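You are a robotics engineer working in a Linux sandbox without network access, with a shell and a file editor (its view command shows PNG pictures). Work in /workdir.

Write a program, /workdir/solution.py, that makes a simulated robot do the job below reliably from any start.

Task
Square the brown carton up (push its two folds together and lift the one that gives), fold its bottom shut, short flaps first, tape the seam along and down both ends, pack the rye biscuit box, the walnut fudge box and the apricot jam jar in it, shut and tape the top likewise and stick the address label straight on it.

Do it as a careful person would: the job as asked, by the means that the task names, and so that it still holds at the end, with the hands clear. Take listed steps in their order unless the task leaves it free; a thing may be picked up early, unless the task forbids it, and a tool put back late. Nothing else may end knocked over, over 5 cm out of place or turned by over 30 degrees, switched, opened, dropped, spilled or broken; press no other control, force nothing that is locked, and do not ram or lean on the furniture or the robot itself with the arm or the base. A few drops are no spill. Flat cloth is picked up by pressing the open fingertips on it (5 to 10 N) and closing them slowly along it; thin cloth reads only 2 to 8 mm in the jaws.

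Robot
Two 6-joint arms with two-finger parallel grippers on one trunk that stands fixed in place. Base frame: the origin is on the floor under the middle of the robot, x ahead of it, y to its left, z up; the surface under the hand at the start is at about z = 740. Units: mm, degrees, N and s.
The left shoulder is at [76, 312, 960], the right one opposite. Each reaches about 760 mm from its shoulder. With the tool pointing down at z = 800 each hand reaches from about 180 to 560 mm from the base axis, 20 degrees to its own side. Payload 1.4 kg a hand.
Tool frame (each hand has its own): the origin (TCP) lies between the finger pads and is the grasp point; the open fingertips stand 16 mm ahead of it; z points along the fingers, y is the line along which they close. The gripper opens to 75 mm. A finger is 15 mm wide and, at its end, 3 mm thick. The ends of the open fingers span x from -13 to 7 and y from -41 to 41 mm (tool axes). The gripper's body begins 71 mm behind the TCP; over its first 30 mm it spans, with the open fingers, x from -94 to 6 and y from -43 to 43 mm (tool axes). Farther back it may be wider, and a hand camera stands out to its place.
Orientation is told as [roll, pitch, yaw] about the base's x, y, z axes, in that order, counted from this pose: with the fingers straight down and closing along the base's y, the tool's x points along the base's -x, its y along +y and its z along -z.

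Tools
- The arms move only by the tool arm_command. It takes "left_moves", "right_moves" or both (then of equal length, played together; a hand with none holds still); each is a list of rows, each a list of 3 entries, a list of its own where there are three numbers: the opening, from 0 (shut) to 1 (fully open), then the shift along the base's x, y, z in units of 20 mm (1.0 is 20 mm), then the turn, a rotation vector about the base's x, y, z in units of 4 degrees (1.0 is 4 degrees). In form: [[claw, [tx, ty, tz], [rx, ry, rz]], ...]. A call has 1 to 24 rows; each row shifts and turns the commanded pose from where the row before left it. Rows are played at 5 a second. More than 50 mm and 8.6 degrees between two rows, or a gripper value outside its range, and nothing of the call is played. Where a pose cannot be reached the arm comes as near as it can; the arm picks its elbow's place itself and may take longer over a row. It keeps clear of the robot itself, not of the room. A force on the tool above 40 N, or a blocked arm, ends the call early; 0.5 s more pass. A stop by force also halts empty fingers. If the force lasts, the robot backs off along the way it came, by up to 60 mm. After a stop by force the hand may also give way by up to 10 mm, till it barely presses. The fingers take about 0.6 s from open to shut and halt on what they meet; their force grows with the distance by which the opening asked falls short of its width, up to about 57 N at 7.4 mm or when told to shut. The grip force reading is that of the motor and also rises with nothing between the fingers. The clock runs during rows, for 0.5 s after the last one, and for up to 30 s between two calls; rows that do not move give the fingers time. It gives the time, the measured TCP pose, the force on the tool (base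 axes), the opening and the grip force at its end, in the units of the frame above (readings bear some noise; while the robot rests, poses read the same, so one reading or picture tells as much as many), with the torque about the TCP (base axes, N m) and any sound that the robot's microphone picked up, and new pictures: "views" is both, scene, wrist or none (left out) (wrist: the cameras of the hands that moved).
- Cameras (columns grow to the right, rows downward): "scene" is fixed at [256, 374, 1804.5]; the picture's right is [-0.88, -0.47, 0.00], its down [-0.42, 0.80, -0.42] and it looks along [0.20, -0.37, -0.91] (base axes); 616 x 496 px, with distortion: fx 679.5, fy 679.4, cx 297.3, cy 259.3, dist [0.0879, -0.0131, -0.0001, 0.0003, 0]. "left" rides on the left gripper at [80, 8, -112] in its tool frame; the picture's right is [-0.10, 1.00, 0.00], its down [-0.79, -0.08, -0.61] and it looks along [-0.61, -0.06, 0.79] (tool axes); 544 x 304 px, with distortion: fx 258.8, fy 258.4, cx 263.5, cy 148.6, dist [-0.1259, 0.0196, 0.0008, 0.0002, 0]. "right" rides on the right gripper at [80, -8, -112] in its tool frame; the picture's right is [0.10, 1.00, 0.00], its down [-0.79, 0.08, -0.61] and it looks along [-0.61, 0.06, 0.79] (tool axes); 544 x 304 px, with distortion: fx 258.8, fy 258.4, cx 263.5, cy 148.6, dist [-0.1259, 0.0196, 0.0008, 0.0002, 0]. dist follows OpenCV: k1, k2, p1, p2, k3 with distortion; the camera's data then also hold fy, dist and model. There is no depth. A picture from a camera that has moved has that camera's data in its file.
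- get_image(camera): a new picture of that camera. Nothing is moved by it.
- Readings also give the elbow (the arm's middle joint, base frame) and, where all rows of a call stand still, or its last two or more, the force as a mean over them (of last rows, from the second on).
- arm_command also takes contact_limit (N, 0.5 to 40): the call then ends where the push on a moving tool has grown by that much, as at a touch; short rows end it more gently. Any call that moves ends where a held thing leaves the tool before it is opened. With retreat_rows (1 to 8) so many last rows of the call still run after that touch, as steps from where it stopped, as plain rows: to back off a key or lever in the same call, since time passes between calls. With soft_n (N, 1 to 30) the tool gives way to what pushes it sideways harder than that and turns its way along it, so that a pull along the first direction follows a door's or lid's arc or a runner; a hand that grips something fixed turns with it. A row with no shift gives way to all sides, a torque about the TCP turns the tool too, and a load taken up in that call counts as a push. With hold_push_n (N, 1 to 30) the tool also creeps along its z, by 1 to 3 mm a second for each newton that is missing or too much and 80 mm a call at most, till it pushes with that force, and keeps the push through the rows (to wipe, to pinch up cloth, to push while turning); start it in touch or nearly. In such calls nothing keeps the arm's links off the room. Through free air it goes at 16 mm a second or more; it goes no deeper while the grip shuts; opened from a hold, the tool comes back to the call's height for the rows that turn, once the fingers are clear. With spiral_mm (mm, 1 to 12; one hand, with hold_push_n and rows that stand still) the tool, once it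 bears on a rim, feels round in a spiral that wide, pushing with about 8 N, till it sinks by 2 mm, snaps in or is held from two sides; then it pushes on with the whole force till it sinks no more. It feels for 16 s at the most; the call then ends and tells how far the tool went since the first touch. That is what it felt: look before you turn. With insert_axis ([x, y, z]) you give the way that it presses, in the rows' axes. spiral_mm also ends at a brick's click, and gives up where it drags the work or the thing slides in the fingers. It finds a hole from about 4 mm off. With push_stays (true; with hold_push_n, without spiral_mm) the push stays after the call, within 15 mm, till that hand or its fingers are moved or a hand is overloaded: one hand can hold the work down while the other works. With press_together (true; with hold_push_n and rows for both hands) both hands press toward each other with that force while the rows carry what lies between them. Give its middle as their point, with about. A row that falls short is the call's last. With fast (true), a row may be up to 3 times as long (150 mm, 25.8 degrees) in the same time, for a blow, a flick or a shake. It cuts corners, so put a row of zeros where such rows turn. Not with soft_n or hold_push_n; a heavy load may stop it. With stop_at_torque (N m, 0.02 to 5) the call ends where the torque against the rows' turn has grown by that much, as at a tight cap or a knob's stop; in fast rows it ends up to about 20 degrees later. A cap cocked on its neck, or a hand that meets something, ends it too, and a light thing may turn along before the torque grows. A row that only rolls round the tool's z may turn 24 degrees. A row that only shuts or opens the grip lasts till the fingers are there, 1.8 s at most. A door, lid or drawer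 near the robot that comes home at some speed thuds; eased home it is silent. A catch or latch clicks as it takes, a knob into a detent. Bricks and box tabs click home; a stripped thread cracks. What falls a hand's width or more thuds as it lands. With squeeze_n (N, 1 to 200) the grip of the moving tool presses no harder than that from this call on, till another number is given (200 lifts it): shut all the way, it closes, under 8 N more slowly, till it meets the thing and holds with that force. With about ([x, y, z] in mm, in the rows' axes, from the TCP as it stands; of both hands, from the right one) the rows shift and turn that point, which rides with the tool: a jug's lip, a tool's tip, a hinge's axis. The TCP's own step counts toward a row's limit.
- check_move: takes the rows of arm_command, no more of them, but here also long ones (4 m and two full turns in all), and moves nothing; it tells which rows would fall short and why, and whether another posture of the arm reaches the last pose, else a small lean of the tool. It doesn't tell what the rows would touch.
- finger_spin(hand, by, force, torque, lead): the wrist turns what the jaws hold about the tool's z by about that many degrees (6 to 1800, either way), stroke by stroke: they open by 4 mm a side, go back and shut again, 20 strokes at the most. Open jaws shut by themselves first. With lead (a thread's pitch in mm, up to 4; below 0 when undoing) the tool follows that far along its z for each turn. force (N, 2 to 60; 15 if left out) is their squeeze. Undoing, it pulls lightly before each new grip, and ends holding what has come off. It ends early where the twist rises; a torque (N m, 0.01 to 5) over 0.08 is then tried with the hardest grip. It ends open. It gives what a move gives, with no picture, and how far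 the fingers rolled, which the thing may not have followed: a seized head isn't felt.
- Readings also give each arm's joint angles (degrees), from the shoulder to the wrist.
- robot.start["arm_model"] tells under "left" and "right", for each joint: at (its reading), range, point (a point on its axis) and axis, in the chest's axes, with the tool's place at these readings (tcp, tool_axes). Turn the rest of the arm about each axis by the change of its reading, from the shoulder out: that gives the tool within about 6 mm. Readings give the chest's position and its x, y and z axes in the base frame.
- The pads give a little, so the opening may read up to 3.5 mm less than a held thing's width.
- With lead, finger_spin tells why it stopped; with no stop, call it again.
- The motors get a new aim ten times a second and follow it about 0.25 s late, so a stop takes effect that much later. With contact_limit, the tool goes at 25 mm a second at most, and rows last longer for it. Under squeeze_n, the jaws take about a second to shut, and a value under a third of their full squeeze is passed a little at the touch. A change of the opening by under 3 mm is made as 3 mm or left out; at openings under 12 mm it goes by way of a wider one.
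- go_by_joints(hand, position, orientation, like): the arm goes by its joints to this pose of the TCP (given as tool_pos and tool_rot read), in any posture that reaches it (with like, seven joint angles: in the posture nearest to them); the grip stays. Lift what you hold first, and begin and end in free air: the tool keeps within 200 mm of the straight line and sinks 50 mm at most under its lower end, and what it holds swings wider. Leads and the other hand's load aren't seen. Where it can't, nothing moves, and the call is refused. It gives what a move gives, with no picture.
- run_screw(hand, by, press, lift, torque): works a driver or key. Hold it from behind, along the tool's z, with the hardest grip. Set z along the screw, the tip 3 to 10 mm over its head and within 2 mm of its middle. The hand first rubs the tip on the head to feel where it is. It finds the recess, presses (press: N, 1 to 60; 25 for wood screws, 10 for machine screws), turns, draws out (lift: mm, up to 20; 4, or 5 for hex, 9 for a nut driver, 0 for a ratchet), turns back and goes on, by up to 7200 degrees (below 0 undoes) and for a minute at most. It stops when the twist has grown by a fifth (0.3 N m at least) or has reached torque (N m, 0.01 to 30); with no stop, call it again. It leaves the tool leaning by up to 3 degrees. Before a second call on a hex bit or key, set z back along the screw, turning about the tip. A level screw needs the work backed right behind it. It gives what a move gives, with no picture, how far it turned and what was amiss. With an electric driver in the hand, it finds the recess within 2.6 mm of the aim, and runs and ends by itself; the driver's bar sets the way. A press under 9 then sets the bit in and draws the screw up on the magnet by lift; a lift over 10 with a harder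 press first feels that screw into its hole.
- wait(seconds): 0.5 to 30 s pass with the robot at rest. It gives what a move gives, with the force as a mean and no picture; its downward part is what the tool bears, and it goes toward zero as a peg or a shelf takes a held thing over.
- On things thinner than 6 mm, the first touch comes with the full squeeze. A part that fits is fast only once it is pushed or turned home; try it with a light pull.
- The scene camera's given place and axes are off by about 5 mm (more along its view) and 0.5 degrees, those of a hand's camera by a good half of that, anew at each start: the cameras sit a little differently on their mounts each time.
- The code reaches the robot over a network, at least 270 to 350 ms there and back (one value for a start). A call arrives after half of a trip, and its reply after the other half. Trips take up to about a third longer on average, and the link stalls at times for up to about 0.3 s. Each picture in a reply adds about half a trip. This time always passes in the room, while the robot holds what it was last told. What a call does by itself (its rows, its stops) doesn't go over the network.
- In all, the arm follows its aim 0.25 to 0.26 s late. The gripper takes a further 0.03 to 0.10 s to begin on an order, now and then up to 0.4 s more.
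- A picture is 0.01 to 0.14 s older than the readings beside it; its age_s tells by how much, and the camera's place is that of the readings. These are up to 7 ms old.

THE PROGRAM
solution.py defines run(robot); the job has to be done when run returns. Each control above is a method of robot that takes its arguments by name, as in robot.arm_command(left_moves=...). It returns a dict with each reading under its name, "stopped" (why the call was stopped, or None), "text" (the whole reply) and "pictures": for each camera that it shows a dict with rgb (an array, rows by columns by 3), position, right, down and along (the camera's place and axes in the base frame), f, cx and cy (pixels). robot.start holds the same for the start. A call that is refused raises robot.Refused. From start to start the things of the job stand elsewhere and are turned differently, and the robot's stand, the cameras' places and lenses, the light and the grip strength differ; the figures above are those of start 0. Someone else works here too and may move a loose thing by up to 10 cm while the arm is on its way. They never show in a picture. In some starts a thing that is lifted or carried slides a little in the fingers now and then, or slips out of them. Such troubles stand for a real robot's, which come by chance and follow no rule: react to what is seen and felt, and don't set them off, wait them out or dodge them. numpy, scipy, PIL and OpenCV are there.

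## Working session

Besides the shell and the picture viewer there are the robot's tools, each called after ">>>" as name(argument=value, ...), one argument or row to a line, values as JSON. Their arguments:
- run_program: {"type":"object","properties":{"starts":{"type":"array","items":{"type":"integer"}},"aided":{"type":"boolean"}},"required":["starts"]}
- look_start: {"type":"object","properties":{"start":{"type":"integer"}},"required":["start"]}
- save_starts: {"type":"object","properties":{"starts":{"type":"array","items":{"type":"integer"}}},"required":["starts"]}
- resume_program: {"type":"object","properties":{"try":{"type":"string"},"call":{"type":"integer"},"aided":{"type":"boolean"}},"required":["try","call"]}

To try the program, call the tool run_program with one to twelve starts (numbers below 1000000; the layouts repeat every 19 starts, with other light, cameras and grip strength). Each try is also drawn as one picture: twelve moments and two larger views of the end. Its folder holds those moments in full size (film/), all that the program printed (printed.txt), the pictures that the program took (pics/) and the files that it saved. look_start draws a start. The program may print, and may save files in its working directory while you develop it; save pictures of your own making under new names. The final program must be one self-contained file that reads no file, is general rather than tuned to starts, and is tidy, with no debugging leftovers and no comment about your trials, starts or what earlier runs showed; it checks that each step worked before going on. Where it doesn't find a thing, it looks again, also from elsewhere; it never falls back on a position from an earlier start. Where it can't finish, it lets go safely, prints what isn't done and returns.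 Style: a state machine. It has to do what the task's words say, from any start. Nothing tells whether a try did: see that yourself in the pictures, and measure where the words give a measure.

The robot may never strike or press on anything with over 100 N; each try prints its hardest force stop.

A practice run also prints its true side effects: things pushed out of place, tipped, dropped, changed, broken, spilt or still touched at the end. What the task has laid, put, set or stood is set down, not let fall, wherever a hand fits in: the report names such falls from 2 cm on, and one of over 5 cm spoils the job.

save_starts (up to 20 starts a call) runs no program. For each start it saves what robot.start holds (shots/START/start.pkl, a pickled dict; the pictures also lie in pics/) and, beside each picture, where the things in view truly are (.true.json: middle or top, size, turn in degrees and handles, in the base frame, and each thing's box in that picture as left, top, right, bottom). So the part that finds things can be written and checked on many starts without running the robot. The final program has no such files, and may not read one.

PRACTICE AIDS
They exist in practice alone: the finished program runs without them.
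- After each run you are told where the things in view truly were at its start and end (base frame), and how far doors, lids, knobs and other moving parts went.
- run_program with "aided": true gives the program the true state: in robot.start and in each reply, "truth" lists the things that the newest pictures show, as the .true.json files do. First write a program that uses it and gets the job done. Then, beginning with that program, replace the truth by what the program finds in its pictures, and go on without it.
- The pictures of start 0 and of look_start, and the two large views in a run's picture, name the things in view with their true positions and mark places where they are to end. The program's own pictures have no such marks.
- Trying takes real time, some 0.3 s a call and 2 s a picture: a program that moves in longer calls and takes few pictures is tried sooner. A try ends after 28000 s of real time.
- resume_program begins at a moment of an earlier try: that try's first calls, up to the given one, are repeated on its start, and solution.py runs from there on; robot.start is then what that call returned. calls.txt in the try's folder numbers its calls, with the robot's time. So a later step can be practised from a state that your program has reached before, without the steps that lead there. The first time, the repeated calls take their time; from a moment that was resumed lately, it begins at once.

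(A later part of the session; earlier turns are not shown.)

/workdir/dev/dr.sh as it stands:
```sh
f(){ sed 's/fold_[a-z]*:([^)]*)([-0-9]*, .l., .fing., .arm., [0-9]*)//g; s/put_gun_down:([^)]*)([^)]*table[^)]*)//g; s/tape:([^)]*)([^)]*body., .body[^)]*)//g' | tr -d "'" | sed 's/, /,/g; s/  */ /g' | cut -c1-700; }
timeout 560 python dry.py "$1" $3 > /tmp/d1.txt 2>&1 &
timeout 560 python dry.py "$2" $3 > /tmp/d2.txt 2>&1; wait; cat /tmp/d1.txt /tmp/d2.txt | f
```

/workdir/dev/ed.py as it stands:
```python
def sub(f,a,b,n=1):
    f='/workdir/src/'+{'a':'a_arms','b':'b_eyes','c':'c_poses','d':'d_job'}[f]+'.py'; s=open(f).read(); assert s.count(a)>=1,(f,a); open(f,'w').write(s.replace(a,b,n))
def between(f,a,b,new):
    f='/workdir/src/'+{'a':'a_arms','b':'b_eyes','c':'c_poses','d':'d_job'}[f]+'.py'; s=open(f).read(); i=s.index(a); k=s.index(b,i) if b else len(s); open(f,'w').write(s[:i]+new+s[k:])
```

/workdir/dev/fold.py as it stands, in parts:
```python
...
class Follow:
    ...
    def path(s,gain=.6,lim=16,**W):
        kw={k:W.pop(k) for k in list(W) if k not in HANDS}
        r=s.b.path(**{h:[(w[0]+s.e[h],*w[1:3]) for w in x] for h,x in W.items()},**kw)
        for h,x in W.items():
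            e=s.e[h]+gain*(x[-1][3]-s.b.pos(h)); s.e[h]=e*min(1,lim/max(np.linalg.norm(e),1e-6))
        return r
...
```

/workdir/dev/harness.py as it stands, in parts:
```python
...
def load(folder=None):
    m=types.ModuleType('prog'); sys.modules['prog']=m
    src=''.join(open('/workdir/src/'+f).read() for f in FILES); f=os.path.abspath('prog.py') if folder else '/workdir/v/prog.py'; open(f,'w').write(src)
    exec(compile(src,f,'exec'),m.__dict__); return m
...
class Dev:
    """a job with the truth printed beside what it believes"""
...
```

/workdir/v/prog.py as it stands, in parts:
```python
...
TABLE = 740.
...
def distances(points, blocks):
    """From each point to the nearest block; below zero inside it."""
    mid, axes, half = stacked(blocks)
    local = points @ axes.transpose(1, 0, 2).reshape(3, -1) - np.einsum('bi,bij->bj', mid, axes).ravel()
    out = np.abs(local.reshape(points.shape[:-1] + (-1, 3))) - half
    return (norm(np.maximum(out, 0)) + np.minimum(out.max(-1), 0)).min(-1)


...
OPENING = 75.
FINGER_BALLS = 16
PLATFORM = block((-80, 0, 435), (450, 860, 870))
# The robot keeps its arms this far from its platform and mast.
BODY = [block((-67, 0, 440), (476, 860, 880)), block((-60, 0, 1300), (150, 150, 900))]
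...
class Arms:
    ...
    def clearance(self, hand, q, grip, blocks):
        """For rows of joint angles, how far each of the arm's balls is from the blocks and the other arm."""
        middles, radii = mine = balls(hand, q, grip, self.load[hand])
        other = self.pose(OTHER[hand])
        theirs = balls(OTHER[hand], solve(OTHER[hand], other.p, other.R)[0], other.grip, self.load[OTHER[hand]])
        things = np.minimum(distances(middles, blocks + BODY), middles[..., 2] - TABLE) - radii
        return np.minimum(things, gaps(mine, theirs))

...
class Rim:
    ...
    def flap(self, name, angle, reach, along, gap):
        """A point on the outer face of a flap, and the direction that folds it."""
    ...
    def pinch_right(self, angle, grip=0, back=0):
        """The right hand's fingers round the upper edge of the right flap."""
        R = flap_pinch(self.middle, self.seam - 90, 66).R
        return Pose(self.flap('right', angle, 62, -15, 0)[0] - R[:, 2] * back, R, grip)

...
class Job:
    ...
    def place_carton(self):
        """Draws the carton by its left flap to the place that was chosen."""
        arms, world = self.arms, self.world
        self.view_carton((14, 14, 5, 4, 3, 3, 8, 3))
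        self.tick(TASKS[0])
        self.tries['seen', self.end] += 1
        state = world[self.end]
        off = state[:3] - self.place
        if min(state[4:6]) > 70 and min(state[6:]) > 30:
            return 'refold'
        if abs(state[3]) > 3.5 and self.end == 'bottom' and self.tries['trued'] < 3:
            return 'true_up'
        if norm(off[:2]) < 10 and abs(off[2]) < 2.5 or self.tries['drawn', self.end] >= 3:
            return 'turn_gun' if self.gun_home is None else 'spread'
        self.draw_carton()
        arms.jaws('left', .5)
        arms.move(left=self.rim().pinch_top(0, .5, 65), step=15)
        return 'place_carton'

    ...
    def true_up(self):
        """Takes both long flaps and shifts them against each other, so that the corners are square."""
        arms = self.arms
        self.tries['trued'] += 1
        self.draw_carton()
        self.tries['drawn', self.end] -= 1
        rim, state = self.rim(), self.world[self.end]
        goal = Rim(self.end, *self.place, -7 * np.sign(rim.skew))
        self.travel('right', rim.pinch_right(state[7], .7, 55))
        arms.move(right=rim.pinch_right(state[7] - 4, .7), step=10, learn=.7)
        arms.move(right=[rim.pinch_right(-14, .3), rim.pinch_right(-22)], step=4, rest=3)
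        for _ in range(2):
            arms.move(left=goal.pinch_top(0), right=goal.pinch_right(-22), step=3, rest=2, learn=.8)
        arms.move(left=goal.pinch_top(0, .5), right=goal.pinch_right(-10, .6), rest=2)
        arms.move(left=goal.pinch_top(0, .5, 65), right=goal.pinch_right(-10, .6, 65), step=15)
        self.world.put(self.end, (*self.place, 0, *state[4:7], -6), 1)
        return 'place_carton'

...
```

```bash
cd /workdir/dev; cat > e.py <<'E'
from ed import *
sub('c',"self.flap('right', angle, 62, -15, 0)[0]","self.flap('right', angle, 62, 40, 0)[0]")
E
python e.py; cd ..; grep -v "^ *\[" runs/132_start80/printed.txt | head -30 | cut -c1-400; ls runs/132_start80/ runs/132_start84 | head -60
cat > solution.py <<'E'
import sys; sys.path.insert(0,'/workdir/dev')
from harness import *
def run(robot): Dev(robot,spy=('true_up',),loud=True).run(until=('turn_gun','fold_long'),most=12,troubles=2)
E
```

```text
 survey fl(14,-3) fe(6,-5) ry(17,-4) wa(17,-2) ap(17,-6) gu(2,-1)
36 make_room; 87 make_room; 99 make_room; 99 square;    [123] ['stopped in row 9 (right hand): the force on the tool passed its limit at 52 N (the reading']
square: stopped in row 9 (right hand): the force on the tool passed its limit at 52 N (the readings are from after the stop); the commanded pose is now the measured one
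  TROUBLE 123 
124 recover;    [129] ['right hand out of reach, approached as far as the arm can: row 2 (row 2: the arm would mee']
130 find_carton;  [139] look lying c NO true(388,197,-103,-,-) err(20,14,-3,-,-) s51/333 l0/42 r2/122 l21/92 r0/163 s7/226
139 make_room; 139 square;  [160] look flat ca NO true(389,196,-103) err(12,-3,-1) s81/283 l0/110 r0/86 l20/109 r0/92 s45/249
160 overbend; 172 stand_up;    [180] ['stopped in row 9 (right hand): the held thing left the tool; the commanded pose is now the']
186 place_carton; 201 place_carton; 206 turn_gun; 220 spread; 228 fold_short; 255 fold_long;  [258] look bottom NO true(384,110,178,-30,-3,4,-46,-5) err(52,-73,-24,19,98,90,43,-4) s37/248 l0/162 l3/165 s35/222 s28/192 l0/160
fold_long: the carton is not to be seen
  TROUBLE 258  ## box(78,44,22,-30,-2,6,-47,-4)
259 recover; 265 place_carton;  [270] look bottom NO true(306,82,156,-20,0,1,-31,-6) err(131,-44,-2,9,95,94,28,-3) s22/303 r2/138 l6/214 r8/139 l6/238 s7/328
place_carton: the carton is not to be seen
  TROUBLE 270  ## box(137,-18,2,-20,0,1,-31,-6)
271 recover; 277 place_carton;  [282] look bottom NO true(306,82,156,-20,0,1,-31,-6) err(131,-44,-2,9,95,94,28,-3) s27/328 r5/172 l8/270 r11/137 l8/239 s14/323
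place_carton: the carton is not to be seen
  TROUBLE 282  ## box(137,-18,2,-20,0,1,-31,-6)
283 recover; 289 place_carton;  [294] look bottom NO true(306,82,156,-20,0,1,-31,-6) err(131,-44,-2,9,95,94,28,-3) s23/299 r4/136 l7/222 r10/141 l7/234 s15/337
place_carton: the carton is not to be seen
  TROUBLE 294  ## box(137,-18,2,-20,0,1,-31,-6)
todo ['fold and tape the bottom', 'pack the rye biscuit box', 'pack the walnut fudge box', 'pack the apricot jam jar', 'fold and tape the top', 'put the tape gun back', 'stick the label on'] 431s cpu 83
runs/132_start80/:
calls.txt
film
film.png
log.txt
pics
printed.txt
prog.py
solution.py
state_123_284.1_407_-58.pkl
state_130_293.8_413_-64.pkl
state_139_320.5_256_-516.pkl
state_160_377.1_414_-46.pkl
state_172_425.9_255_-16.pkl
state_186_460.0_255_75.pkl
state_201_491.2_432_-89.pkl
state_206_497.2_373_-89.pkl
state_220_524.7_373_-439.pkl
state_228_543.9_457_12.pkl
state_255_603.6_359_19.pkl
state_258_607.0_337_24.pkl
state_265_621.5_304_8.pkl
state_270_629.0_373_-88.pkl
state_277_645.7_376_-115.pkl
state_282_649.9_373_-90.pkl
state_289_667.1_376_-116.pkl
state_294_671.4_372_-89.pkl
state_36_106.1_269_-519.pkl
state_87_208.3_384_75.pkl
state_99_233.4_403_71.pkl
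views.pkl

runs/132_start84:
calls.txt
film
film.png
log.txt
pics
printed.txt
prog.py
solution.py
state_103_270.7_268_-58.pkl
state_112_288.8_268_43.pkl
state_116_294.6_268_41.pkl
state_124_318.5_268_-516.pkl
state_138_369.9_268_53.pkl
state_153_400.3_421_-125.pkl
state_158_406.6_366_-125.pkl
state_172_434.3_366_-462.pkl
state_179_453.2_438_-17.pkl
state_206_510.2_346_-8.pkl
state_209_512.8_312_4.pkl
state_216_527.7_272_-14.pkl
state_221_536.3_360_-126.pkl
state_228_552.4_360_-159.pkl
state_233_556.7_361_-126.pkl
state_240_573.0_361_-158.pkl
state_245_577.4_361_-124.pkl
state_37_113.1_269_-521.pkl
state_62_164.8_341_40.pkl
```

>>> resume_program(
  try="132_start80",
  call=186,
  aided=true,
)

```text
start 80: the program ran to its end; ended at 621 s after 101 calls; force stops 1, the hardest at 52 N; side effects: none; picture: runs/134_start80/film.png
truly, at the start (base frame, mm): brown carton middle [410.0, 197.0, 742.0], turned -85.0 degrees; rye biscuit box middle [388.0, 397.0, 760.0], turned 87.0 degrees; brown carton inside top [363.0, 193.0, 818.0], turned -85.0 degrees; walnut fudge box middle [269.0, 373.0, 758.0], turned 120.0 degrees; apricot jam jar middle [472.0, 416.0, 765.0], turned -69.0 degrees; address label middle [440.0, -148.0, 815.0], turned -90.0 degrees; brown carton back bottom flap middle [332.0, 40.0, 751.0], turned to 0.0 degrees (shut 90.0, open 0.0); brown carton back wall middle [423.0, 48.0, 751.0], turned to 178.0 degrees (shut 90.0, open 0.0); brown carton front bottom flap middle [319.0, 189.0, 742.0], turned to 0.0 degrees (shut 90.0, open 0.0); brown carton left bottom flap middle [321.0, 215.0, 748.0], turned to 0.0 degrees (shut 90.0, open 0.0); brown carton left wall middle [408.0, 222.0, 748.0], turned to 2.0 degrees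 (shut 90.0, open 0.0); brown carton left top flap middle [495.0, 230.0, 748.0], turned to 0.0 degrees (shut 90.0, open 0.0); brown carton back top flap middle [514.0, 56.0, 751.0], turned to 0.0 degrees (shut 90.0, open 0.0); label feeder middle [471.0, -148.0, 777.0], turned -90.0 degrees; brown carton front top flap middle [501.0, 205.0, 742.0], turned to 0.0 degrees (shut 90.0, open 0.0); parcel leaflet middle [691.0, 33.0, 873.0], turned -95.0 degrees
truly, at the end (base frame, mm): brown carton middle [398.0, -26.0, 869.0], turned -24.0 degrees; rye biscuit box middle [356.0, 455.0, 760.0], turned 111.0 degrees; brown carton inside top [430.0, 44.0, 916.0], turned -24.0 degrees; walnut fudge box middle [268.0, 430.0, 758.0], turned 120.0 degrees; apricot jam jar middle [471.0, 476.0, 765.0], turned -69.0 degrees; address label middle [440.0, -148.0, 815.0], turned -90.0 degrees; brown carton front bottom flap middle [396.0, -32.0, 960.0], turned to -9.2 degrees (shut 90.0, open 0.0); brown carton back bottom flap middle [452.0, 117.0, 960.0], turned to 1.0 degrees (shut 90.0, open 0.0); brown carton left bottom flap middle [332.0, 87.0, 956.0], turned to 0.0 degrees (shut 90.0, open 0.0); brown carton right bottom flap middle [518.0, 4.0, 956.0], turned to 0.1 degrees (shut 90.0, open 0.0); brown carton left wall middle [332.0, 87.0, 869.0], turned to 93.6 degrees (shut 90.0, open 0.0); brown carton back wall middle [452.0, 118.0, 869.0], turned to 86.4 degrees (shut 90.0, open 0.0); brown carton right wall middle [518.0, 4.0, 869.0], turned to 93.6 degrees (shut 90.0, open 0.0); brown carton front top flap middle [399.0, -24.0, 778.0], turned to 3.2 degrees (shut 90.0, open 0.0); brown carton left top flap middle [333.0, 87.0, 782.0], turned to 1.2 degrees (shut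 90.0, open 0.0); brown carton back top flap middle [452.0, 117.0, 778.0], turned to 0.3 degrees (shut 90.0, open 0.0)
truly, parts that move: brown carton back bottom flap turns from 90 (shut) to 0 (open) degrees: 0 at the start, -44.3 to 29.9 on the way, 1 at the end; brown carton back wall turns from 90 (shut) to 0 (open) degrees: 178 at the start, 45 to 178 on the way, 86.4 at the end; brown carton front bottom flap turns from 90 (shut) to 0 (open) degrees: 0 at the start, -21.9 to 0.7 on the way, -9.2 at the end; brown carton left bottom flap turns from 90 (shut) to 0 (open) degrees: 0 at the start, 0 to 0 on the way, 0 at the end; brown carton left wall turns from 90 (shut) to 0 (open) degrees: 2 at the start, 2 to 135 on the way, 93.6 at the end; brown carton left top flap turns from 90 (shut) to 0 (open) degrees: 0 at the start, 0 to 6.5 on the way, 1.2 at the end; brown carton back top flap turns from 90 (shut) to 0 (open) degrees: 0 at the start, 0 to 1.1 on the way, 0.3 at the end; brown carton front top flap turns from 90 (shut) to 0 (open) degrees: 0 at the start, 0 to 15.8 on the way, 3.2 at the end
 [191] look bottom 0.46 true(462,84,160,-13,0,0,6,1) err(11,-7,-1,0,-2,0,0,0) s98/428 r41/200 l81/230 r100/196 l101/223 s172/457
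191 true_up; 218 place_carton;  [223] look bottom 0.48 true(424,44,156,4,0,0,1,-8) err(11,-5,0,0,-2,1,1,0) s149/283 r94/215 l116/242
223 true_up; 250 place_carton;  [255] look bottom 0.47 true(420,40,155,-9,0,0,1,-9) err(11,-6,-1,0,-2,1,1,0) s151/326 r87/185 l93/223
255 true_up; 282 place_carton;  [287] look bottom 0.49 true(424,45,156,4,0,0,1,-9) err(11,-6,-1,0,-2,1,1,0) s158/288 r88/211 l109/242
287 turn_gun; todo ['fold and tape the bottom', 'pack the rye biscuit box', 'pack the walnut fudge box', 'pack the apricot jam jar', 'fold and tape the top', 'put the tape gun back', 'stick the label on'] 119s cpu 11
```

```bash
cd /workdir/dev; cat > e.py <<'E'
from ed import *
sub('d',"goal = Rim(self.end, *self.place, -7 * np.sign(rim.skew))","goal = Rim(self.end, *self.place, 2)")
sub('d',"if abs(state[3]) > 3.5 and self.end","if not -3.5 < state[3] < 5 and self.end")
E
python e.py; cd ..; grep true_up runs/134_start80/log.txt | head -14
```

```text
192 true_up t479 |l (28,64,114) e(1,2,-4) F(2,1,0) g44  ## box(13,2,1,-13,0,0,6,1)
197 true_up t484 |l (-8,69,63) e(1,2,-4) F(0,-1,0) g44  ## box(13,2,1,-13,0,0,6,1)
199 true_up t488 |l (-9,68,63) e(0,2,-5) F(1,-1,0) g3  ## box(11,1,0,-13,0,0,7,1)
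201 true_up t490 |l (5,28,62) e(0,5,-6) F(-5,0,2) g3  ## box(31,-45,-5,-13,0,0,2,1)
203 true_up t492 |l (7,24,63) e(0,4,-6) F(-4,1,0) g3  ## box(33,-47,-5,-12,0,0,2,1)
205 true_up t498 |r (62,-97,107) e(4,-1,-5) F(-1,4,3) g53  ## box(11,1,1,-12,0,0,2,1)
207 true_up t500 |r (59,-80,63) e(5,-1,-4) F(0,-1,0) g53  ## box(11,1,1,-12,0,0,2,0)
209 true_up t503 |r (58,-95,58) e(4,2,-4) F(1,2,5) g3  ## box(12,2,1,-13,0,0,2,-21)
211 true_up t507 |l (20,74,64) e(0,3,-6) F(-3,1,2) g3 |r (32,-99,58) e(6,0,-4) F(2,-2,1) g3  ## box(14,0,2,7,0,0,1,-20)
213 true_up t509 |l (20,75,64) e(1,2,-6) F(-3,0,2) g3 |r (31,-99,58) e(6,0,-3) F(3,0,4) g3  ## box(13,0,2,7,0,0,1,-20)
215 true_up t511 |l (19,75,65) e(0,1,-5) F(2,0,-2) g38 |r (29,-87,60) e(5,0,-4) F(1,-3,-2) g45  ## box(11,-2,3,4,0,0,1,-8)
217 true_up t513 |l (52,75,118) e(-1,1,-7) F(-1,0,-2) g38 |r (29,-113,118) e(4,1,-6) F(0,0,-2) g45  ## box(11,-2,3,4,0,0,1,-8)
224 true_up t530 |l (51,74,112) e(1,1,-7) F(1,0,-2) g45  ## box(12,0,0,4,0,0,1,-8)
229 true_up t535 |l (15,76,66) e(1,2,-4) F(0,0,1) g45  ## box(12,0,0,4,0,0,1,-8)
```

>>> resume_program(
  try="132_start84",
  call=138,
  aided=true,
)

```text
start 84: the program ran to its end; ended at 431 s after 37 calls; force stops 0; side effects: none; picture: runs/135_start84/film.png
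truly, at the start (base frame, mm): brown carton middle [323.0, 127.0, 742.0], turned -85.0 degrees; rye biscuit box middle [366.0, 346.0, 760.0], turned 100.0 degrees; brown carton inside top [276.0, 123.0, 818.0], turned -85.0 degrees; walnut fudge box middle [228.0, 386.0, 758.0], turned -2.0 degrees; apricot jam jar middle [466.0, 367.0, 765.0], turned -105.0 degrees; address label middle [429.0, -219.0, 815.0], turned -90.0 degrees; brown carton back bottom flap middle [244.0, -30.0, 751.0], turned to 0.0 degrees (shut 90.0, open 0.0); brown carton back wall middle [335.0, -23.0, 751.0], turned to 178.0 degrees (shut 90.0, open 0.0); brown carton front bottom flap middle [232.0, 119.0, 742.0], turned to 0.0 degrees (shut 90.0, open 0.0); brown carton left bottom flap middle [234.0, 145.0, 748.0], turned to 0.0 degrees (shut 90.0, open 0.0); brown carton left wall middle [321.0, 152.0, 748.0], turned to 2.0 degrees (shut 90.0, open 0.0); brown carton back top flap middle [426.0, -15.0, 751.0], turned to 0.0 degrees (shut 90.0, open 0.0); brown carton front top flap middle [414.0, 134.0, 742.0], turned to 0.0 degrees (shut 90.0, open 0.0); brown carton left top flap middle [408.0, 159.0, 748.0], turned to 0.0 degrees (shut 90.0, open 0.0); label feeder middle [459.0, -219.0, 777.0], turned -90.0 degrees; parcel leaflet middle [639.0, 38.0, 873.0], turned -90.0 degrees
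truly, at the end (base frame, mm): brown carton middle [368.0, -44.0, 869.0], turned -30.0 degrees; rye biscuit box middle [363.0, 494.0, 760.0], turned 100.0 degrees; brown carton inside top [407.0, 22.0, 916.0], turned -30.0 degrees; walnut fudge box middle [228.0, 386.0, 758.0], turned -2.0 degrees; apricot jam jar middle [466.0, 367.0, 765.0], turned -105.0 degrees; address label middle [429.0, -219.0, 815.0], turned -90.0 degrees; brown carton front bottom flap middle [365.0, -50.0, 960.0], turned to -10.5 degrees (shut 90.0, open 0.0); brown carton left bottom flap middle [320.0, 74.0, 956.0], turned to 0.0 degrees (shut 90.0, open 0.0); brown carton back bottom flap middle [446.0, 87.0, 960.0], turned to 1.6 degrees (shut 90.0, open 0.0); brown carton right bottom flap middle [495.0, -29.0, 956.0], turned to 0.0 degrees (shut 90.0, open 0.0); brown carton left wall middle [320.0, 74.0, 869.0], turned to 89.6 degrees (shut 90.0, open 0.0); brown carton back wall middle [447.0, 88.0, 869.0], turned to 90.4 degrees (shut 90.0, open 0.0); brown carton right wall middle [495.0, -29.0, 869.0], turned to 89.6 degrees (shut 90.0, open 0.0); brown carton left top flap middle [320.0, 73.0, 782.0], turned to 1.2 degrees (shut 90.0, open 0.0); brown carton front top flap middle [369.0, -43.0, 778.0], turned to 0.8 degrees (shut 90.0, open 0.0); brown carton back top flap middle [447.0, 88.0, 778.0], turned to -0.1 degrees (shut 90.0, open 0.0)
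truly, parts that move: brown carton back bottom flap turns from 90 (shut) to 0 (open) degrees: 0 at the start, -35.3 to 22.8 on the way, 1.6 at the end; brown carton back wall turns from 90 (shut) to 0 (open) degrees: 178 at the start, 45 to 178 on the way, 90.4 at the end; brown carton front bottom flap turns from 90 (shut) to 0 (open) degrees: 0 at the start, -24.1 to 0.7 on the way, -10.5 at the end; brown carton left bottom flap turns from 90 (shut) to 0 (open) degrees: 0 at the start, 0 to 0 on the way, 0 at the end; brown carton left wall turns from 90 (shut) to 0 (open) degrees: 2 at the start, 2 to 135 on the way, 89.6 at the end; brown carton back top flap turns from 90 (shut) to 0 (open) degrees: 0 at the start, -0.4 to 9.2 on the way, -0.1 at the end; brown carton front top flap turns from 90 (shut) to 0 (open) degrees: 0 at the start, 0 to 5.3 on the way, 0.8 at the end; brown carton left top flap turns from 90 (shut) to 0 (open) degrees: 0 at the start, 0 to 4.8 on the way, 1.2 at the end
 [143] look bottom 0.43 true(397,9,150,-6,0,0,3,1) err(4,-1,-1,0,-1,0,1,0) s160/383 r98/206 l105/210
143 true_up; 170 place_carton;  [175] look bottom 0.45 true(406,22,150,0,0,0,2,-10) err(3,-2,0,0,0,0,0,1) s148/341 r98/222 l102/204
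175 turn_gun; todo ['fold and tape the bottom', 'pack the rye biscuit box', 'pack the walnut fudge box', 'pack the apricot jam jar', 'fold and tape the top', 'put the tape gun back', 'stick the label on'] 44s cpu 4
```

```bash
cd /workdir/dev; cat > e.py <<'E'
from ed import *
sub('a',"""        things = np.minimum(distances(middles, blocks + BODY), middles[..., 2] - TABLE) - radii
""","""        sagged = middles - Z * (LOADED_SAG if self.load[hand] else 0)
        things = np.minimum(distances(sagged, blocks + BODY), sagged[..., 2] - TABLE) - radii
""")
sub('a',"FINGER_BALLS = 16\n","FINGER_BALLS = 16\nLOADED_SAG = 20\n")
E
python e.py; bash dr.sh "[9]" "[14]"; cd ..
cat > solution.py <<'E'
import sys; sys.path.insert(0,'/workdir/dev')
from harness import *
def run(robot): Dev(robot,spy=()).run(most=90,troubles=4)
E
```

```text
9 0 [435. 32. 150.] 3464 r(463,439,-89)0 a(556,412,-73)0 stop:(1,l,4,3417)(42,l,upper,body,3412) (-13,23,-18) r(463,499,-89) a(556,442,-73)
14 0 [416. -10. 144.] 3630 w(223,294,-80)6 r(333,250,-179)6 a(456,313,-113)0 make_room:(7,l,4,171)(-5,l,fing,body,71) (49,89,-17) r(393,430,-179) w(253,384,-80) a(516,403,-113)
```

>>> run_program(
  starts=[86,87,88,89,90,91,92,93,94,95,96,98],
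  aided=true,
)

```text
start 86: the program ran to its end; ended at 1074 s after 458 calls; force stops 0; side effects: none; picture: runs/136_start86/film.png
truly, at the start (base frame, mm): brown carton middle [456.0, 53.0, 742.0], turned -81.0 degrees; rye biscuit box middle [533.0, 267.0, 760.0], turned 78.0 degrees; brown carton inside top [410.0, 46.0, 818.0], turned -81.0 degrees; walnut fudge box middle [399.0, 279.0, 758.0], turned 48.0 degrees; apricot jam jar middle [632.0, 267.0, 765.0], turned -95.0 degrees; address label middle [586.0, -248.0, 815.0], turned -77.0 degrees; brown carton front bottom flap middle [366.0, 39.0, 742.0], turned to 0.0 degrees (shut 90.0, open 0.0); brown carton back bottom flap middle [389.0, -109.0, 751.0], turned to 0.0 degrees (shut 90.0, open 0.0); brown carton left bottom flap middle [366.0, 65.0, 748.0], turned to 0.0 degrees (shut 90.0, open 0.0); brown carton left wall middle [452.0, 78.0, 748.0], turned to 2.0 degrees (shut 90.0, open 0.0); brown carton back wall middle [479.0, -95.0, 751.0], turned to 178.0 degrees (shut 90.0, open 0.0); brown carton left top flap middle [539.0, 92.0, 748.0], turned to 0.0 degrees (shut 90.0, open 0.0); brown carton front top flap middle [546.0, 68.0, 742.0], turned to 0.0 degrees (shut 90.0, open 0.0); brown carton back top flap middle [570.0, -81.0, 751.0], turned to 0.0 degrees (shut 90.0, open 0.0); label feeder middle [616.0, -241.0, 777.0], turned -77.0 degrees
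truly, at the end (base frame, mm): brown carton middle [276.0, -54.0, 869.0], turned 0.0 degrees; rye biscuit box middle [529.0, 296.0, 760.0], turned 77.0 degrees; brown carton inside top [276.0, 22.0, 916.0], turned 0.0 degrees; walnut fudge box middle [401.0, 310.0, 758.0], turned 22.0 degrees; apricot jam jar middle [632.0, 267.0, 765.0], turned -95.0 degrees; address label middle [586.0, -248.0, 815.0], turned -77.0 degrees; red tape gun middle [438.0, -463.0, 769.0], turned 36.0 degrees; brown carton back bottom flap middle [354.0, 92.0, 958.0], turned to -22.2 degrees (shut 90.0, open 0.0)
truly, parts that move: brown carton front bottom flap turns from 90 (shut) to 0 (open) degrees: 0 at the start, -15.8 to 5.1 on the way, 1.8 at the end; brown carton back bottom flap turns from 90 (shut) to 0 (open) degrees: 0 at the start, -37.9 to 28.1 on the way, -22.2 at the end; brown carton left bottom flap turns from 90 (shut) to 0 (open) degrees: 0 at the start, -7.3 to 15.4 on the way, -0.6 at the end; brown carton left wall turns from 90 (shut) to 0 (open) degrees: 2 at the start, 2 to 135 on the way, 51.3 at the end; brown carton back wall turns from 90 (shut) to 0 (open) degrees: 178 at the start, 45 to 178 on the way, 128.7 at the end; brown carton left top flap turns from 90 (shut) to 0 (open) degrees: 0 at the start, -2.7 to 0.9 on the way, -1.2 at the end; brown carton front top flap turns from 90 (shut) to 0 (open) degrees: 0 at the start, -5.8 to 13.6 on the way, 1 at the end; brown carton back top flap turns from 90 (shut) to 0 (open) degrees: 0 at the start, -6.9 to 1.4 on the way, 1.4 at the end

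328 overbend; 340 stand_up; 352 place_carton; 368 place_carton; 373 turn_gun; 387 spread; 395 fold_short; 422 fold_long;  [425] look bottom NO true(379,50,184,-29,2,1,-36,-14) err(65,-46,-35,28,94,94,29,4) s7/145 l1/98 l1/97 s6/155 s14/154 l2/85
fold_long: the carton is not to be seen
  TROUBLE 425  ## box(79,6,35,-29,2,1,-36,-14)
426 recover; 432 find_carton;  [441] look bottom NO true(350,19,188,-33,-1,1,-21,0) err(93,-15,-39,33,1,-1,16,-5) s10/282 l4/257 r4/132 l16/208 r4/169 s3/290
 [441] look bottom NO true(-,-,-,-,-,-,-,-) err(-,-,-,-,-,-,-,-) s5/244 l12/313 r4/150 l28/206 r12/136 s3/244
 [441] look bottom NO true(-,-,-,-,-,-,-,-) err(-,-,-,-,-,-,-,-) s11/263 l17/301 r6/193 l32/304 r6/175 s10/262
 [441] look bottom NO true(-,-,-,-,-,-,-,-) err(-,-,-,-,-,-,-,-) s15/193 l22/298 r7/205 l24/285 r8/205 s6/210
 [441] look bottom NO true(-,-,-,-,-,-,-,-) err(-,-,-,-,-,-,-,-) s10/166 l23/367 r1/192 l24/282 r3/174 s1/134
find_carton: the carton is not to be seen
  TROUBLE 441 
442 recover; 442 find_carton;  [449] look bottom NO true(339,9,184,-37,-1,1,-23,0) err(150,-45,-258,37,1,-1,18,-5) s7/238 l10/182 r3/284 l9/145 r6/311 s2/270
 [449] look bottom NO true(-,-,-,-,-,-,-,-) err(-,-,-,-,-,-,-,-) s6/261 l7/180 r2/253 l24/113 r5/296 s1/295
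 [449] look bottom NO true(-,-,-,-,-,-,-,-) err(-,-,-,-,-,-,-,-) s17/258 l26/204 r9/275 l27/188 r7/213 s3/234
 [449] look bottom NO true(-,-,-,-,-,-,-,-) err(-,-,-,-,-,-,-,-) s17/191 l15/229 r10/176 l31/230 r10/224 s4/180
 [449] look bottom NO true(-,-,-,-,-,-,-,-) err(-,-,-,-,-,-,-,-) s12/187 l14/188 r9/185 l30/233 r8/245 s2/146
find_carton: the carton is not to be seen
  TROUBLE 449 
450 recover; 450 find_carton;  [457] look bottom NO true(324,5,180,-39,-1,1,-22,2) err(166,-41,-254,39,1,-1,17,-7) s5/217 l2/97 r2/226 l8/144 r1/234 s8/268
 [457] look bottom NO true(-,-,-,-,-,-,-,-) err(-,-,-,-,-,-,-,-) s5/269 l15/141 r4/291 l19/125 r10/287 s5/315
 [457] look bottom NO true(-,-,-,-,-,-,-,-) err(-,-,-,-,-,-,-,-) s10/253 l13/182 r4/256 l25/173 r3/245 s7/248
 [457] look bottom NO true(-,-,-,-,-,-,-,-) err(-,-,-,-,-,-,-,-) s7/191 l8/212 r8/183 l22/235 r19/231 s3/198
 [457] look bottom NO true(-,-,-,-,-,-,-,-) err(-,-,-,-,-,-,-,-) s13/149 l6/185 r7/172 l19/198 r6/199 s7/117
find_carton: the carton is not to be seen
  TROUBLE 457 
todo ['fold and tape the bottom', 'pack the rye biscuit box', 'pack the walnut fudge box', 'pack the apricot jam jar', 'fold and tape the top', 'put the tape gun back', 'stick the label on'] 838s cpu 230

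start 87: the program ran to its end; ended at 1378 s after 549 calls; force stops 0; side effects: none; picture: runs/136_start87/film.png
truly, at the start (base frame, mm): rye biscuit box middle [400.0, 340.0, 760.0], turned -90.0 degrees; brown carton inside top [355.0, 147.0, 818.0], turned -108.0 degrees; walnut fudge box middle [268.0, 397.0, 758.0], turned -117.0 degrees; apricot jam jar middle [495.0, 330.0, 765.0], turned -90.0 degrees; address label middle [485.0, -220.0, 815.0], turned -90.0 degrees; brown carton back bottom flap middle [267.0, 17.0, 751.0], turned to 0.0 degrees (shut 90.0, open 0.0); brown carton back wall middle [354.0, -10.0, 751.0], turned to 178.0 degrees (shut 90.0, open 0.0); brown carton left bottom flap middle [324.0, 183.0, 748.0], turned to 0.0 degrees (shut 90.0, open 0.0); brown carton front bottom flap middle [313.0, 160.0, 742.0], turned to 0.0 degrees (shut 90.0, open 0.0); brown carton back top flap middle [441.0, -38.0, 751.0], turned to 0.0 degrees (shut 90.0, open 0.0); brown carton left wall middle [407.0, 156.0, 748.0], turned to 2.0 degrees (shut 90.0, open 0.0); brown carton front top flap middle [487.0, 105.0, 742.0], turned to 0.0 degrees (shut 90.0, open 0.0); brown carton left top flap middle [491.0, 130.0, 748.0], turned to 0.0 degrees (shut 90.0, open 0.0); label feeder middle [515.0, -220.0, 777.0], turned -90.0 degrees; red tape gun middle [386.0, -355.0, 769.0], turned 0.0 degrees; parcel leaflet middle [705.0, 30.0, 873.0], turned -90.0 degrees
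truly, at the end (base frame, mm): brown carton middle [399.0, -34.0, 795.0], turned 141.0 degrees; address label middle [421.0, -2.0, 850.0], turned -129.0 degrees; red tape gun middle [393.0, -353.0, 769.0], turned 1.0 degrees; label feeder middle [515.0, -220.0, 777.0], turned -90.0 degrees
truly, parts that move: brown carton back bottom flap turns from 90 (shut) to 0 (open) degrees: 0 at the start, -43.2 to 90.6 on the way, 90 at the end; brown carton back wall turns from 90 (shut) to 0 (open) degrees: 178 at the start, 45 to 178 on the way, 92.2 at the end; brown carton left bottom flap turns from 90 (shut) to 0 (open) degrees: 0 at the start, -1.1 to 107 on the way, 89.7 at the end; brown carton front bottom flap turns from 90 (shut) to 0 (open) degrees: 0 at the start, -9.4 to 90.4 on the way, 90 at the end; brown carton back top flap turns from 90 (shut) to 0 (open) degrees: 0 at the start, -9.9 to 90.6 on the way, 90 at the end; brown carton left wall turns from 90 (shut) to 0 (open) degrees: 2 at the start, 2 to 135 on the way, 87.8 at the end; brown carton front top flap turns from 90 (shut) to 0 (open) degrees: 0 at the start, -9.9 to 90.4 on the way, 90.1 at the end; brown carton left top flap turns from 90 (shut) to 0 (open) degrees: 0 at the start, -2.1 to 99.6 on the way, 89.7 at the end
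 survey fl(-4,-7) fe(-16,-10) gu(-20,-4) ry(3,-8) wa(5,-4) ap(1,-12)
37 make_room; 37 square;  [66] look flat ca NO true(399,129,-108) err(-4,-4,-1) s50/196 l3/112 r0/124 l10/110 r0/124 s44/198
66 overbend; 77 stand_up;    [85] ['stopped in row 6 (right hand): the held thing left the tool; the commanded pose is now the']
   [86] ['stopped in row 8 (right hand): the held thing left the tool; the commanded pose is now the']
   [90] ["right hand out of reach, approached as far as the arm can: row 1 (row 1: the arm can't tak"]
91 place_carton; 106 place_carton; 111 turn_gun;  [114] look gun 0.65 true(386,-355,0) err(-22,-5,0) r44/72 s48/74
125 spread; 133 fold_short; 160 fold_long; 180 hold_flaps; 185 fetch_gun;  [188] look gun 0.52 true(368,-365,34) err(-23,-6,0) r39/74 s34/64
197 tape;   taped False
222 put_gun_down; 229 check_seam; 236 fetch_gun;  [239] look gun 0.58 true(379,-376,35) err(-24,-7,0) r46/79 s36/62
247 tape;   taped True
272 put_gun_down; 279 check_seam; 284 turn_over; 302 place_carton; 317 place_carton; 322 spread; 330 pick_goods; 341 pack; 347 pick_goods; 357 pack; 364 pick_goods; 374 pack; 380 pick_goods; 380 fold_short; 407 fold_long; 427 hold_flaps; 432 fetch_gun;  [435] look gun 0.61 true(378,-380,40) err(-24,-7,-1) r50/82 s37/62
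443 tape;   taped True
468 put_gun_down; 475 check_seam; 481 return_gun;  [484] look gun 0.57 true(381,-376,37) err(-24,-7,0) r49/81 s34/61
495 return_gun;  [498] look gun 0.58 true(393,-353,1) err(-22,-5,-1) r40/72 s48/68
498 take_label; 508 lay_label; 525 press_label;    [529] ['left hand out of reach, approached as far as the arm can: row 7 (row 7: the arm would meet']
541 stop; 549 done; todo [] 996s cpu 73

start 88: the program ran to its end; ended at 1291 s after 541 calls; force stops 3, the hardest at 40 N; side effects: none; picture: runs/136_start88/film.png
truly, at the start (base frame, mm): brown carton middle [476.0, 146.0, 742.0], turned -64.0 degrees; rye biscuit box middle [523.0, 358.0, 760.0], turned -103.0 degrees; brown carton inside top [433.0, 125.0, 818.0], turned -64.0 degrees; walnut fudge box middle [379.0, 365.0, 758.0], turned -123.0 degrees; apricot jam jar middle [616.0, 320.0, 765.0], turned -95.0 degrees; address label middle [549.0, -178.0, 815.0], turned -116.0 degrees; brown carton left bottom flap middle [386.0, 130.0, 748.0], turned to 0.0 degrees (shut 90.0, open 0.0); brown carton front bottom flap middle [394.0, 106.0, 742.0], turned to 0.0 degrees (shut 90.0, open 0.0); brown carton left wall middle [465.0, 168.0, 748.0], turned to 2.0 degrees (shut 90.0, open 0.0); brown carton back bottom flap middle [460.0, -29.0, 751.0], turned to 0.0 degrees (shut 90.0, open 0.0); brown carton right bottom flap middle [474.0, -50.0, 744.0], turned to -0.0 degrees (shut 90.0, open 0.0); brown carton left top flap middle [543.0, 207.0, 748.0], turned to 0.0 degrees (shut 90.0, open 0.0); brown carton front top flap middle [558.0, 186.0, 742.0], turned to 0.0 degrees (shut 90.0, open 0.0); brown carton back wall middle [542.0, 11.0, 751.0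], turned to 178.0 degrees (shut 90.0, open 0.0); label feeder middle [577.0, -191.0, 777.0], turned -116.0 degrees; brown carton back top flap middle [624.0, 51.0, 751.0], turned to 0.0 degrees (shut 90.0, open 0.0)
truly, at the end (base frame, mm): brown carton middle [443.0, 101.0, 795.0], turned 157.0 degrees; address label middle [403.0, 39.0, 815.0], turned -118.0 degrees; brown carton right top flap middle [413.0, 197.0, 844.0], turned to 89.9 degrees (shut 90.0, open 0.0); brown carton back top flap middle [486.0, 208.0, 848.0], turned to 90.0 degrees (shut 90.0, open 0.0); brown carton front top flap middle [458.0, 136.0, 848.0], turned to 90.2 degrees (shut 90.0, open 0.0); brown carton right wall middle [378.0, 211.0, 795.0], turned to 89.2 degrees (shut 90.0, open 0.0); brown carton left top flap middle [530.0, 147.0, 844.0], turned to 89.9 degrees (shut 90.0, open 0.0); brown carton back wall middle [501.0, 243.0, 795.0], turned to 90.8 degrees (shut 90.0, open 0.0); brown carton right bottom flap middle [413.0, 197.0, 745.0], turned to 89.7 degrees (shut 90.0, open 0.0); label feeder middle [422.0, 36.0, 777.0], turned -116.0 degrees; brown carton left wall middle [566.0, 133.0, 795.0], turned to 89.2 degrees (shut 90.0, open 0.0); red tape gun middle [479.0, -384.0, 769.0], turned 1.0 degrees; parcel leaflet middle [822.0, 85.0, 873.0], turned -77.0 degrees
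truly, parts that move: brown carton left bottom flap turns from 90 (shut) to 0 (open) degrees: 0 at the start, 0 to 110.5 on the way, 89.7 at the end; brown carton front bottom flap turns from 90 (shut) to 0 (open) degrees: 0 at the start, -16.8 to 90.4 on the way, 90 at the end; brown carton left wall turns from 90 (shut) to 0 (open) degrees: 2 at the start, 2 to 135 on the way, 89.2 at the end; brown carton back bottom flap turns from 90 (shut) to 0 (open) degrees: 0 at the start, -29.9 to 90.7 on the way, 90 at the end; brown carton right bottom flap turns from 90 (shut) to 0 (open) degrees: -0 at the start, -0 to 100.8 on the way, 89.7 at the end; brown carton left top flap turns from 90 (shut) to 0 (open) degrees: 0 at the start, -2.6 to 104.4 on the way, 89.9 at the end; brown carton front top flap turns from 90 (shut) to 0 (open) degrees: 0 at the start, -10.7 to 90.4 on the way, 90.2 at the end; brown carton back wall turns from 90 (shut) to 0 (open) degrees: 178 at the start, 45 to 178 on the way, 90.8 at the end
 survey fl(-11,4) fe(-7,5) gu(-5,5) wa(-12,2) ap(-13,3) ry(-11,2)
34 make_room; 59 make_room; 59 square;  [86] look flat ca NO true(467,167,-92) err(-15,8,0) s59/170 l1/109 r0/105 l19/115 r0/97 s25/178
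86 overbend; 98 stand_up; 110 place_carton; 126 place_carton; 131 turn_gun; 145 spread; 152 fold_short; 179 fold_long; 199 hold_flaps; 204 fetch_gun; 216 tape;   taped True
241 put_gun_down; 248 check_seam; 253 turn_over; 271 place_carton; 276 spread; 284 pick_goods;    [295] ['stopped in row 6 (left hand): the held thing left the tool; the commanded pose is now the ']
pick_goods: stopped in row 6 (left hand): the held thing left the tool; the commanded pose is now the measured one
  TROUBLE 295  ## box(-11,1,0,1,1,-,-10,-)
296 recover; 299 pick_goods;    [306] ['stopped in row 3 (left hand): the force on the tool passed its limit at 40 N (the readings']
pick_goods: stopped in row 3 (left hand): the force on the tool passed its limit at 40 N (the readings are from after the stop); the commanded pose is now the measured one
  TROUBLE 306  ## box(-11,1,0,1,-,-,-10,-)
307 recover;    [309] ['stopped in row 2 (left hand): the force on the tool passed its limit at 40 N (the readings']
   [310] ['stopped in row 2 (left hand): the force on the tool passed its limit at 40 N (the readings']
310 pick_goods; pick_goods: the left arm cannot reach its place
  TROUBLE 316  ## box(-11,1,0,1,1,1,-10,-)
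317 recover; 320 pick_goods; pick_goods: the left arm cannot reach its place
  TROUBLE 326  ## box(-11,1,0,1,1,1,-10,-)
327 recover; 330 pick_goods; 340 pack; 347 pick_goods; 357 pack; 363 pick_goods; 373 pack; 379 pick_goods; 379 fold_short; 406 fold_long; 426 hold_flaps; 431 fetch_gun; 443 tape;   taped True
468 put_gun_down; 475 check_seam; 480 return_gun; 494 return_gun; 497 take_label; 507 lay_label; 524 press_label;  [540] look label NO true(-,-,-,-,-) err(-,-,-,-,-) s0/54 r0/63 l0/71 r0/63 l0/71 s0/54
press_label: the label does not lie flat
  TROUBLE 540  ## box(-10,3,-1,1,90,90,90,90)
todo ['stick the label on'] 888s cpu 61

start 89: the program ran to its end; ended at 1202 s after 499 calls; force stops 0; side effects: none; picture: runs/136_start89/film.png
truly, at the start (base frame, mm): rye biscuit box middle [400.0, 317.0, 760.0], turned -94.0 degrees; brown carton inside top [346.0, 68.0, 818.0], turned -117.0 degrees; walnut fudge box middle [278.0, 333.0, 758.0], turned 22.0 degrees; apricot jam jar middle [496.0, 276.0, 765.0], turned -70.0 degrees; address label middle [491.0, -251.0, 815.0], turned -92.0 degrees; brown carton back bottom flap middle [239.0, -46.0, 751.0], turned to 0.0 degrees (shut 90.0, open 0.0); brown carton back wall middle [320.0, -87.0, 751.0], turned to 178.0 degrees (shut 90.0, open 0.0); brown carton front bottom flap middle [306.0, 88.0, 742.0], turned to 0.0 degrees (shut 90.0, open 0.0); brown carton back top flap middle [402.0, -128.0, 751.0], turned to 0.0 degrees (shut 90.0, open 0.0); brown carton left bottom flap middle [321.0, 109.0, 748.0], turned to 0.0 degrees (shut 90.0, open 0.0); brown carton left wall middle [399.0, 70.0, 748.0], turned to 2.0 degrees (shut 90.0, open 0.0); brown carton front top flap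 middle [469.0, 6.0, 742.0], turned to 0.0 degrees (shut 90.0, open 0.0); brown carton left top flap middle [477.0, 31.0, 748.0], turned to 0.0 degrees (shut 90.0, open 0.0); label feeder middle [521.0, -252.0, 777.0], turned -92.0 degrees; parcel leaflet middle [684.0, 48.0, 873.0], turned -90.0 degrees
truly, at the end (base frame, mm): brown carton middle [390.0, -44.0, 795.0], turned 139.0 degrees; address label middle [417.0, -17.0, 850.0], turned -131.0 degrees; red tape gun middle [375.0, -440.0, 769.0], turned -6.0 degrees; label feeder middle [521.0, -252.0, 777.0], turned -92.0 degrees
truly, parts that move: brown carton back bottom flap turns from 90 (shut) to 0 (open) degrees: 0 at the start, -32.2 to 90.9 on the way, 90.1 at the end; brown carton back wall turns from 90 (shut) to 0 (open) degrees: 178 at the start, 45 to 178 on the way, 91.8 at the end; brown carton front bottom flap turns from 90 (shut) to 0 (open) degrees: 0 at the start, -8.8 to 90.4 on the way, 90 at the end; brown carton back top flap turns from 90 (shut) to 0 (open) degrees: 0 at the start, -10.4 to 90.8 on the way, 90.1 at the end; brown carton left bottom flap turns from 90 (shut) to 0 (open) degrees: 0 at the start, -1.5 to 113.4 on the way, 89.7 at the end; brown carton left wall turns from 90 (shut) to 0 (open) degrees: 2 at the start, 2 to 135 on the way, 88.2 at the end; brown carton front top flap turns from 90 (shut) to 0 (open) degrees: 0 at the start, -10.5 to 90.4 on the way, 90.1 at the end; brown carton left top flap turns from 90 (shut) to 0 (open) degrees: 0 at the start, -2.3 to 105 on the way, 89.8 at the end
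 survey fl(-8,4) fe(-5,6) ry(-9,3) wa(-9,3) ap(-10,4) gu(-1,8)
37 make_room; 37 square;  [67] look flat ca NO true(386,48,-118) err(-5,5,2) s75/252 l0/126 r1/119 l10/114 r15/136 s52/232
67 overbend; 79 stand_up;    [87] ['stopped in row 7 (right hand): the held thing left the tool; the commanded pose is now the']
93 place_carton; 108 place_carton; 113 turn_gun; 127 spread; 134 fold_short; 161 fold_long; 181 hold_flaps; 186 fetch_gun; 197 tape;   taped True
222 put_gun_down; 229 check_seam; 234 turn_over; 252 place_carton; 267 place_carton; 272 spread; 280 pick_goods; 291 pack; 297 pick_goods; 307 pack; 313 pick_goods; 323 pack; 329 pick_goods; 329 fold_short; 356 fold_long; 376 hold_flaps; 381 fetch_gun; 392 tape;   taped True
417 put_gun_down; 424 check_seam; 430 return_gun; 444 return_gun; 447 take_label; 457 lay_label; 475 press_label; 491 stop; 499 done; todo [] 860s cpu 59

start 90: the program ran to its end; ended at 1344 s after 574 calls; force stops 0; side effects: none; picture: runs/136_start90/film.png
truly, at the start (base frame, mm): brown carton middle [344.0, 83.0, 742.0], turned -83.0 degrees; rye biscuit box middle [333.0, 250.0, 760.0], turned -179.0 degrees; brown carton inside top [297.0, 78.0, 818.0], turned -83.0 degrees; walnut fudge box middle [223.0, 294.0, 758.0], turned -80.0 degrees; apricot jam jar middle [456.0, 313.0, 765.0], turned -113.0 degrees; address label middle [401.0, -246.0, 815.0], turned -87.0 degrees; brown carton back bottom flap middle [271.0, -76.0, 751.0], turned to 0.0 degrees (shut 90.0, open 0.0); brown carton back wall middle [362.0, -65.0, 751.0], turned to 178.0 degrees (shut 90.0, open 0.0); brown carton front bottom flap middle [253.0, 73.0, 742.0], turned to 0.0 degrees (shut 90.0, open 0.0); brown carton left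 bottom flap middle [254.0, 98.0, 748.0], turned to 0.0 degrees (shut 90.0, open 0.0); brown carton left wall middle [341.0, 108.0, 748.0], turned to 2.0 degrees (shut 90.0, open 0.0); brown carton back top flap middle [453.0, -54.0, 751.0], turned to 0.0 degrees (shut 90.0, open 0.0); brown carton left top flap middle [428.0, 119.0, 748.0], turned to 0.0 degrees (shut 90.0, open 0.0); brown carton front top flap middle [435.0, 94.0, 742.0], turned to 0.0 degrees (shut 90.0, open 0.0); label feeder middle [431.0, -244.0, 777.0], turned -87.0 degrees; parcel leaflet middle [669.0, -6.0, 873.0], turned -94.0 degrees
truly, at the end (base frame, mm): brown carton middle [380.0, -21.0, 795.0], turned 142.0 degrees; address label middle [402.0, 9.0, 850.0], turned -129.0 degrees; red tape gun middle [368.0, -409.0, 769.0], turned -9.0 degrees; label feeder middle [431.0, -244.0, 777.0], turned -87.0 degrees
truly, parts that move: brown carton back bottom flap turns from 90 (shut) to 0 (open) degrees: 0 at the start, -34.7 to 90.8 on the way, 90 at the end; brown carton back wall turns from 90 (shut) to 0 (open) degrees: 178 at the start, 45 to 178 on the way, 91.3 at the end; brown carton front bottom flap turns from 90 (shut) to 0 (open) degrees: 0 at the start, -8.8 to 90.3 on the way, 90 at the end; brown carton left bottom flap turns from 90 (shut) to 0 (open) degrees: 0 at the start, 0 to 123 on the way, 89.7 at the end; brown carton left wall turns from 90 (shut) to 0 (open) degrees: 2 at the start, 2 to 135 on the way, 88.7 at the end; brown carton back top flap turns from 90 (shut) to 0 (open) degrees: 0 at the start, -9.8 to 90.8 on the way, 90.1 at the end; brown carton left top flap turns from 90 (shut) to 0 (open) degrees: 0 at the start, -2.5 to 100.6 on the way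, 89.8 at the end; brown carton front top flap turns from 90 (shut) to 0 (open) degrees: 0 at the start, -10.9 to 90.4 on the way, 90.1 at the end
 survey fl(6,2) fe(5,1) gu(4,4) ry(8,1) wa(8,1) ap(7,0)
38 make_room; 89 make_room; 89 square; 118 make_room; 118 square;  [139] look flat ca NO true(336,163,-71) err(8,-2,0) s67/215 l0/118 r10/117 l26/115 r10/118 s48/230
139 overbend; 151 stand_up;    [159] ['stopped in row 13 (right hand): the held thing left the tool; the commanded pose is now th']
   [160] ['stopped in row 1 (right hand): the held thing left the tool; the commanded pose is now the']
165 place_carton; 180 place_carton; 185 turn_gun; 199 spread; 207 fold_short; 234 fold_long; 254 hold_flaps; 259 fetch_gun; 270 tape;    [289] ['the left upper arm leant on something, up to 13 N']
  taped True
295 put_gun_down; 302 check_seam; 308 turn_over; 326 place_carton; 341 place_carton; 346 spread; 354 pick_goods; 365 pack; 371 pick_goods; 381 pack; 388 pick_goods; 398 pack; 404 pick_goods; 404 fold_short; 431 fold_long; 451 hold_flaps; 456 fetch_gun; 467 tape;    [486] ['the left upper arm leant on something, up to 5 N']
  taped True
492 put_gun_down; 499 check_seam; 505 return_gun; 519 return_gun; 522 take_label; 532 lay_label; 550 press_label; 566 stop; 574 done; todo [] 932s cpu 62

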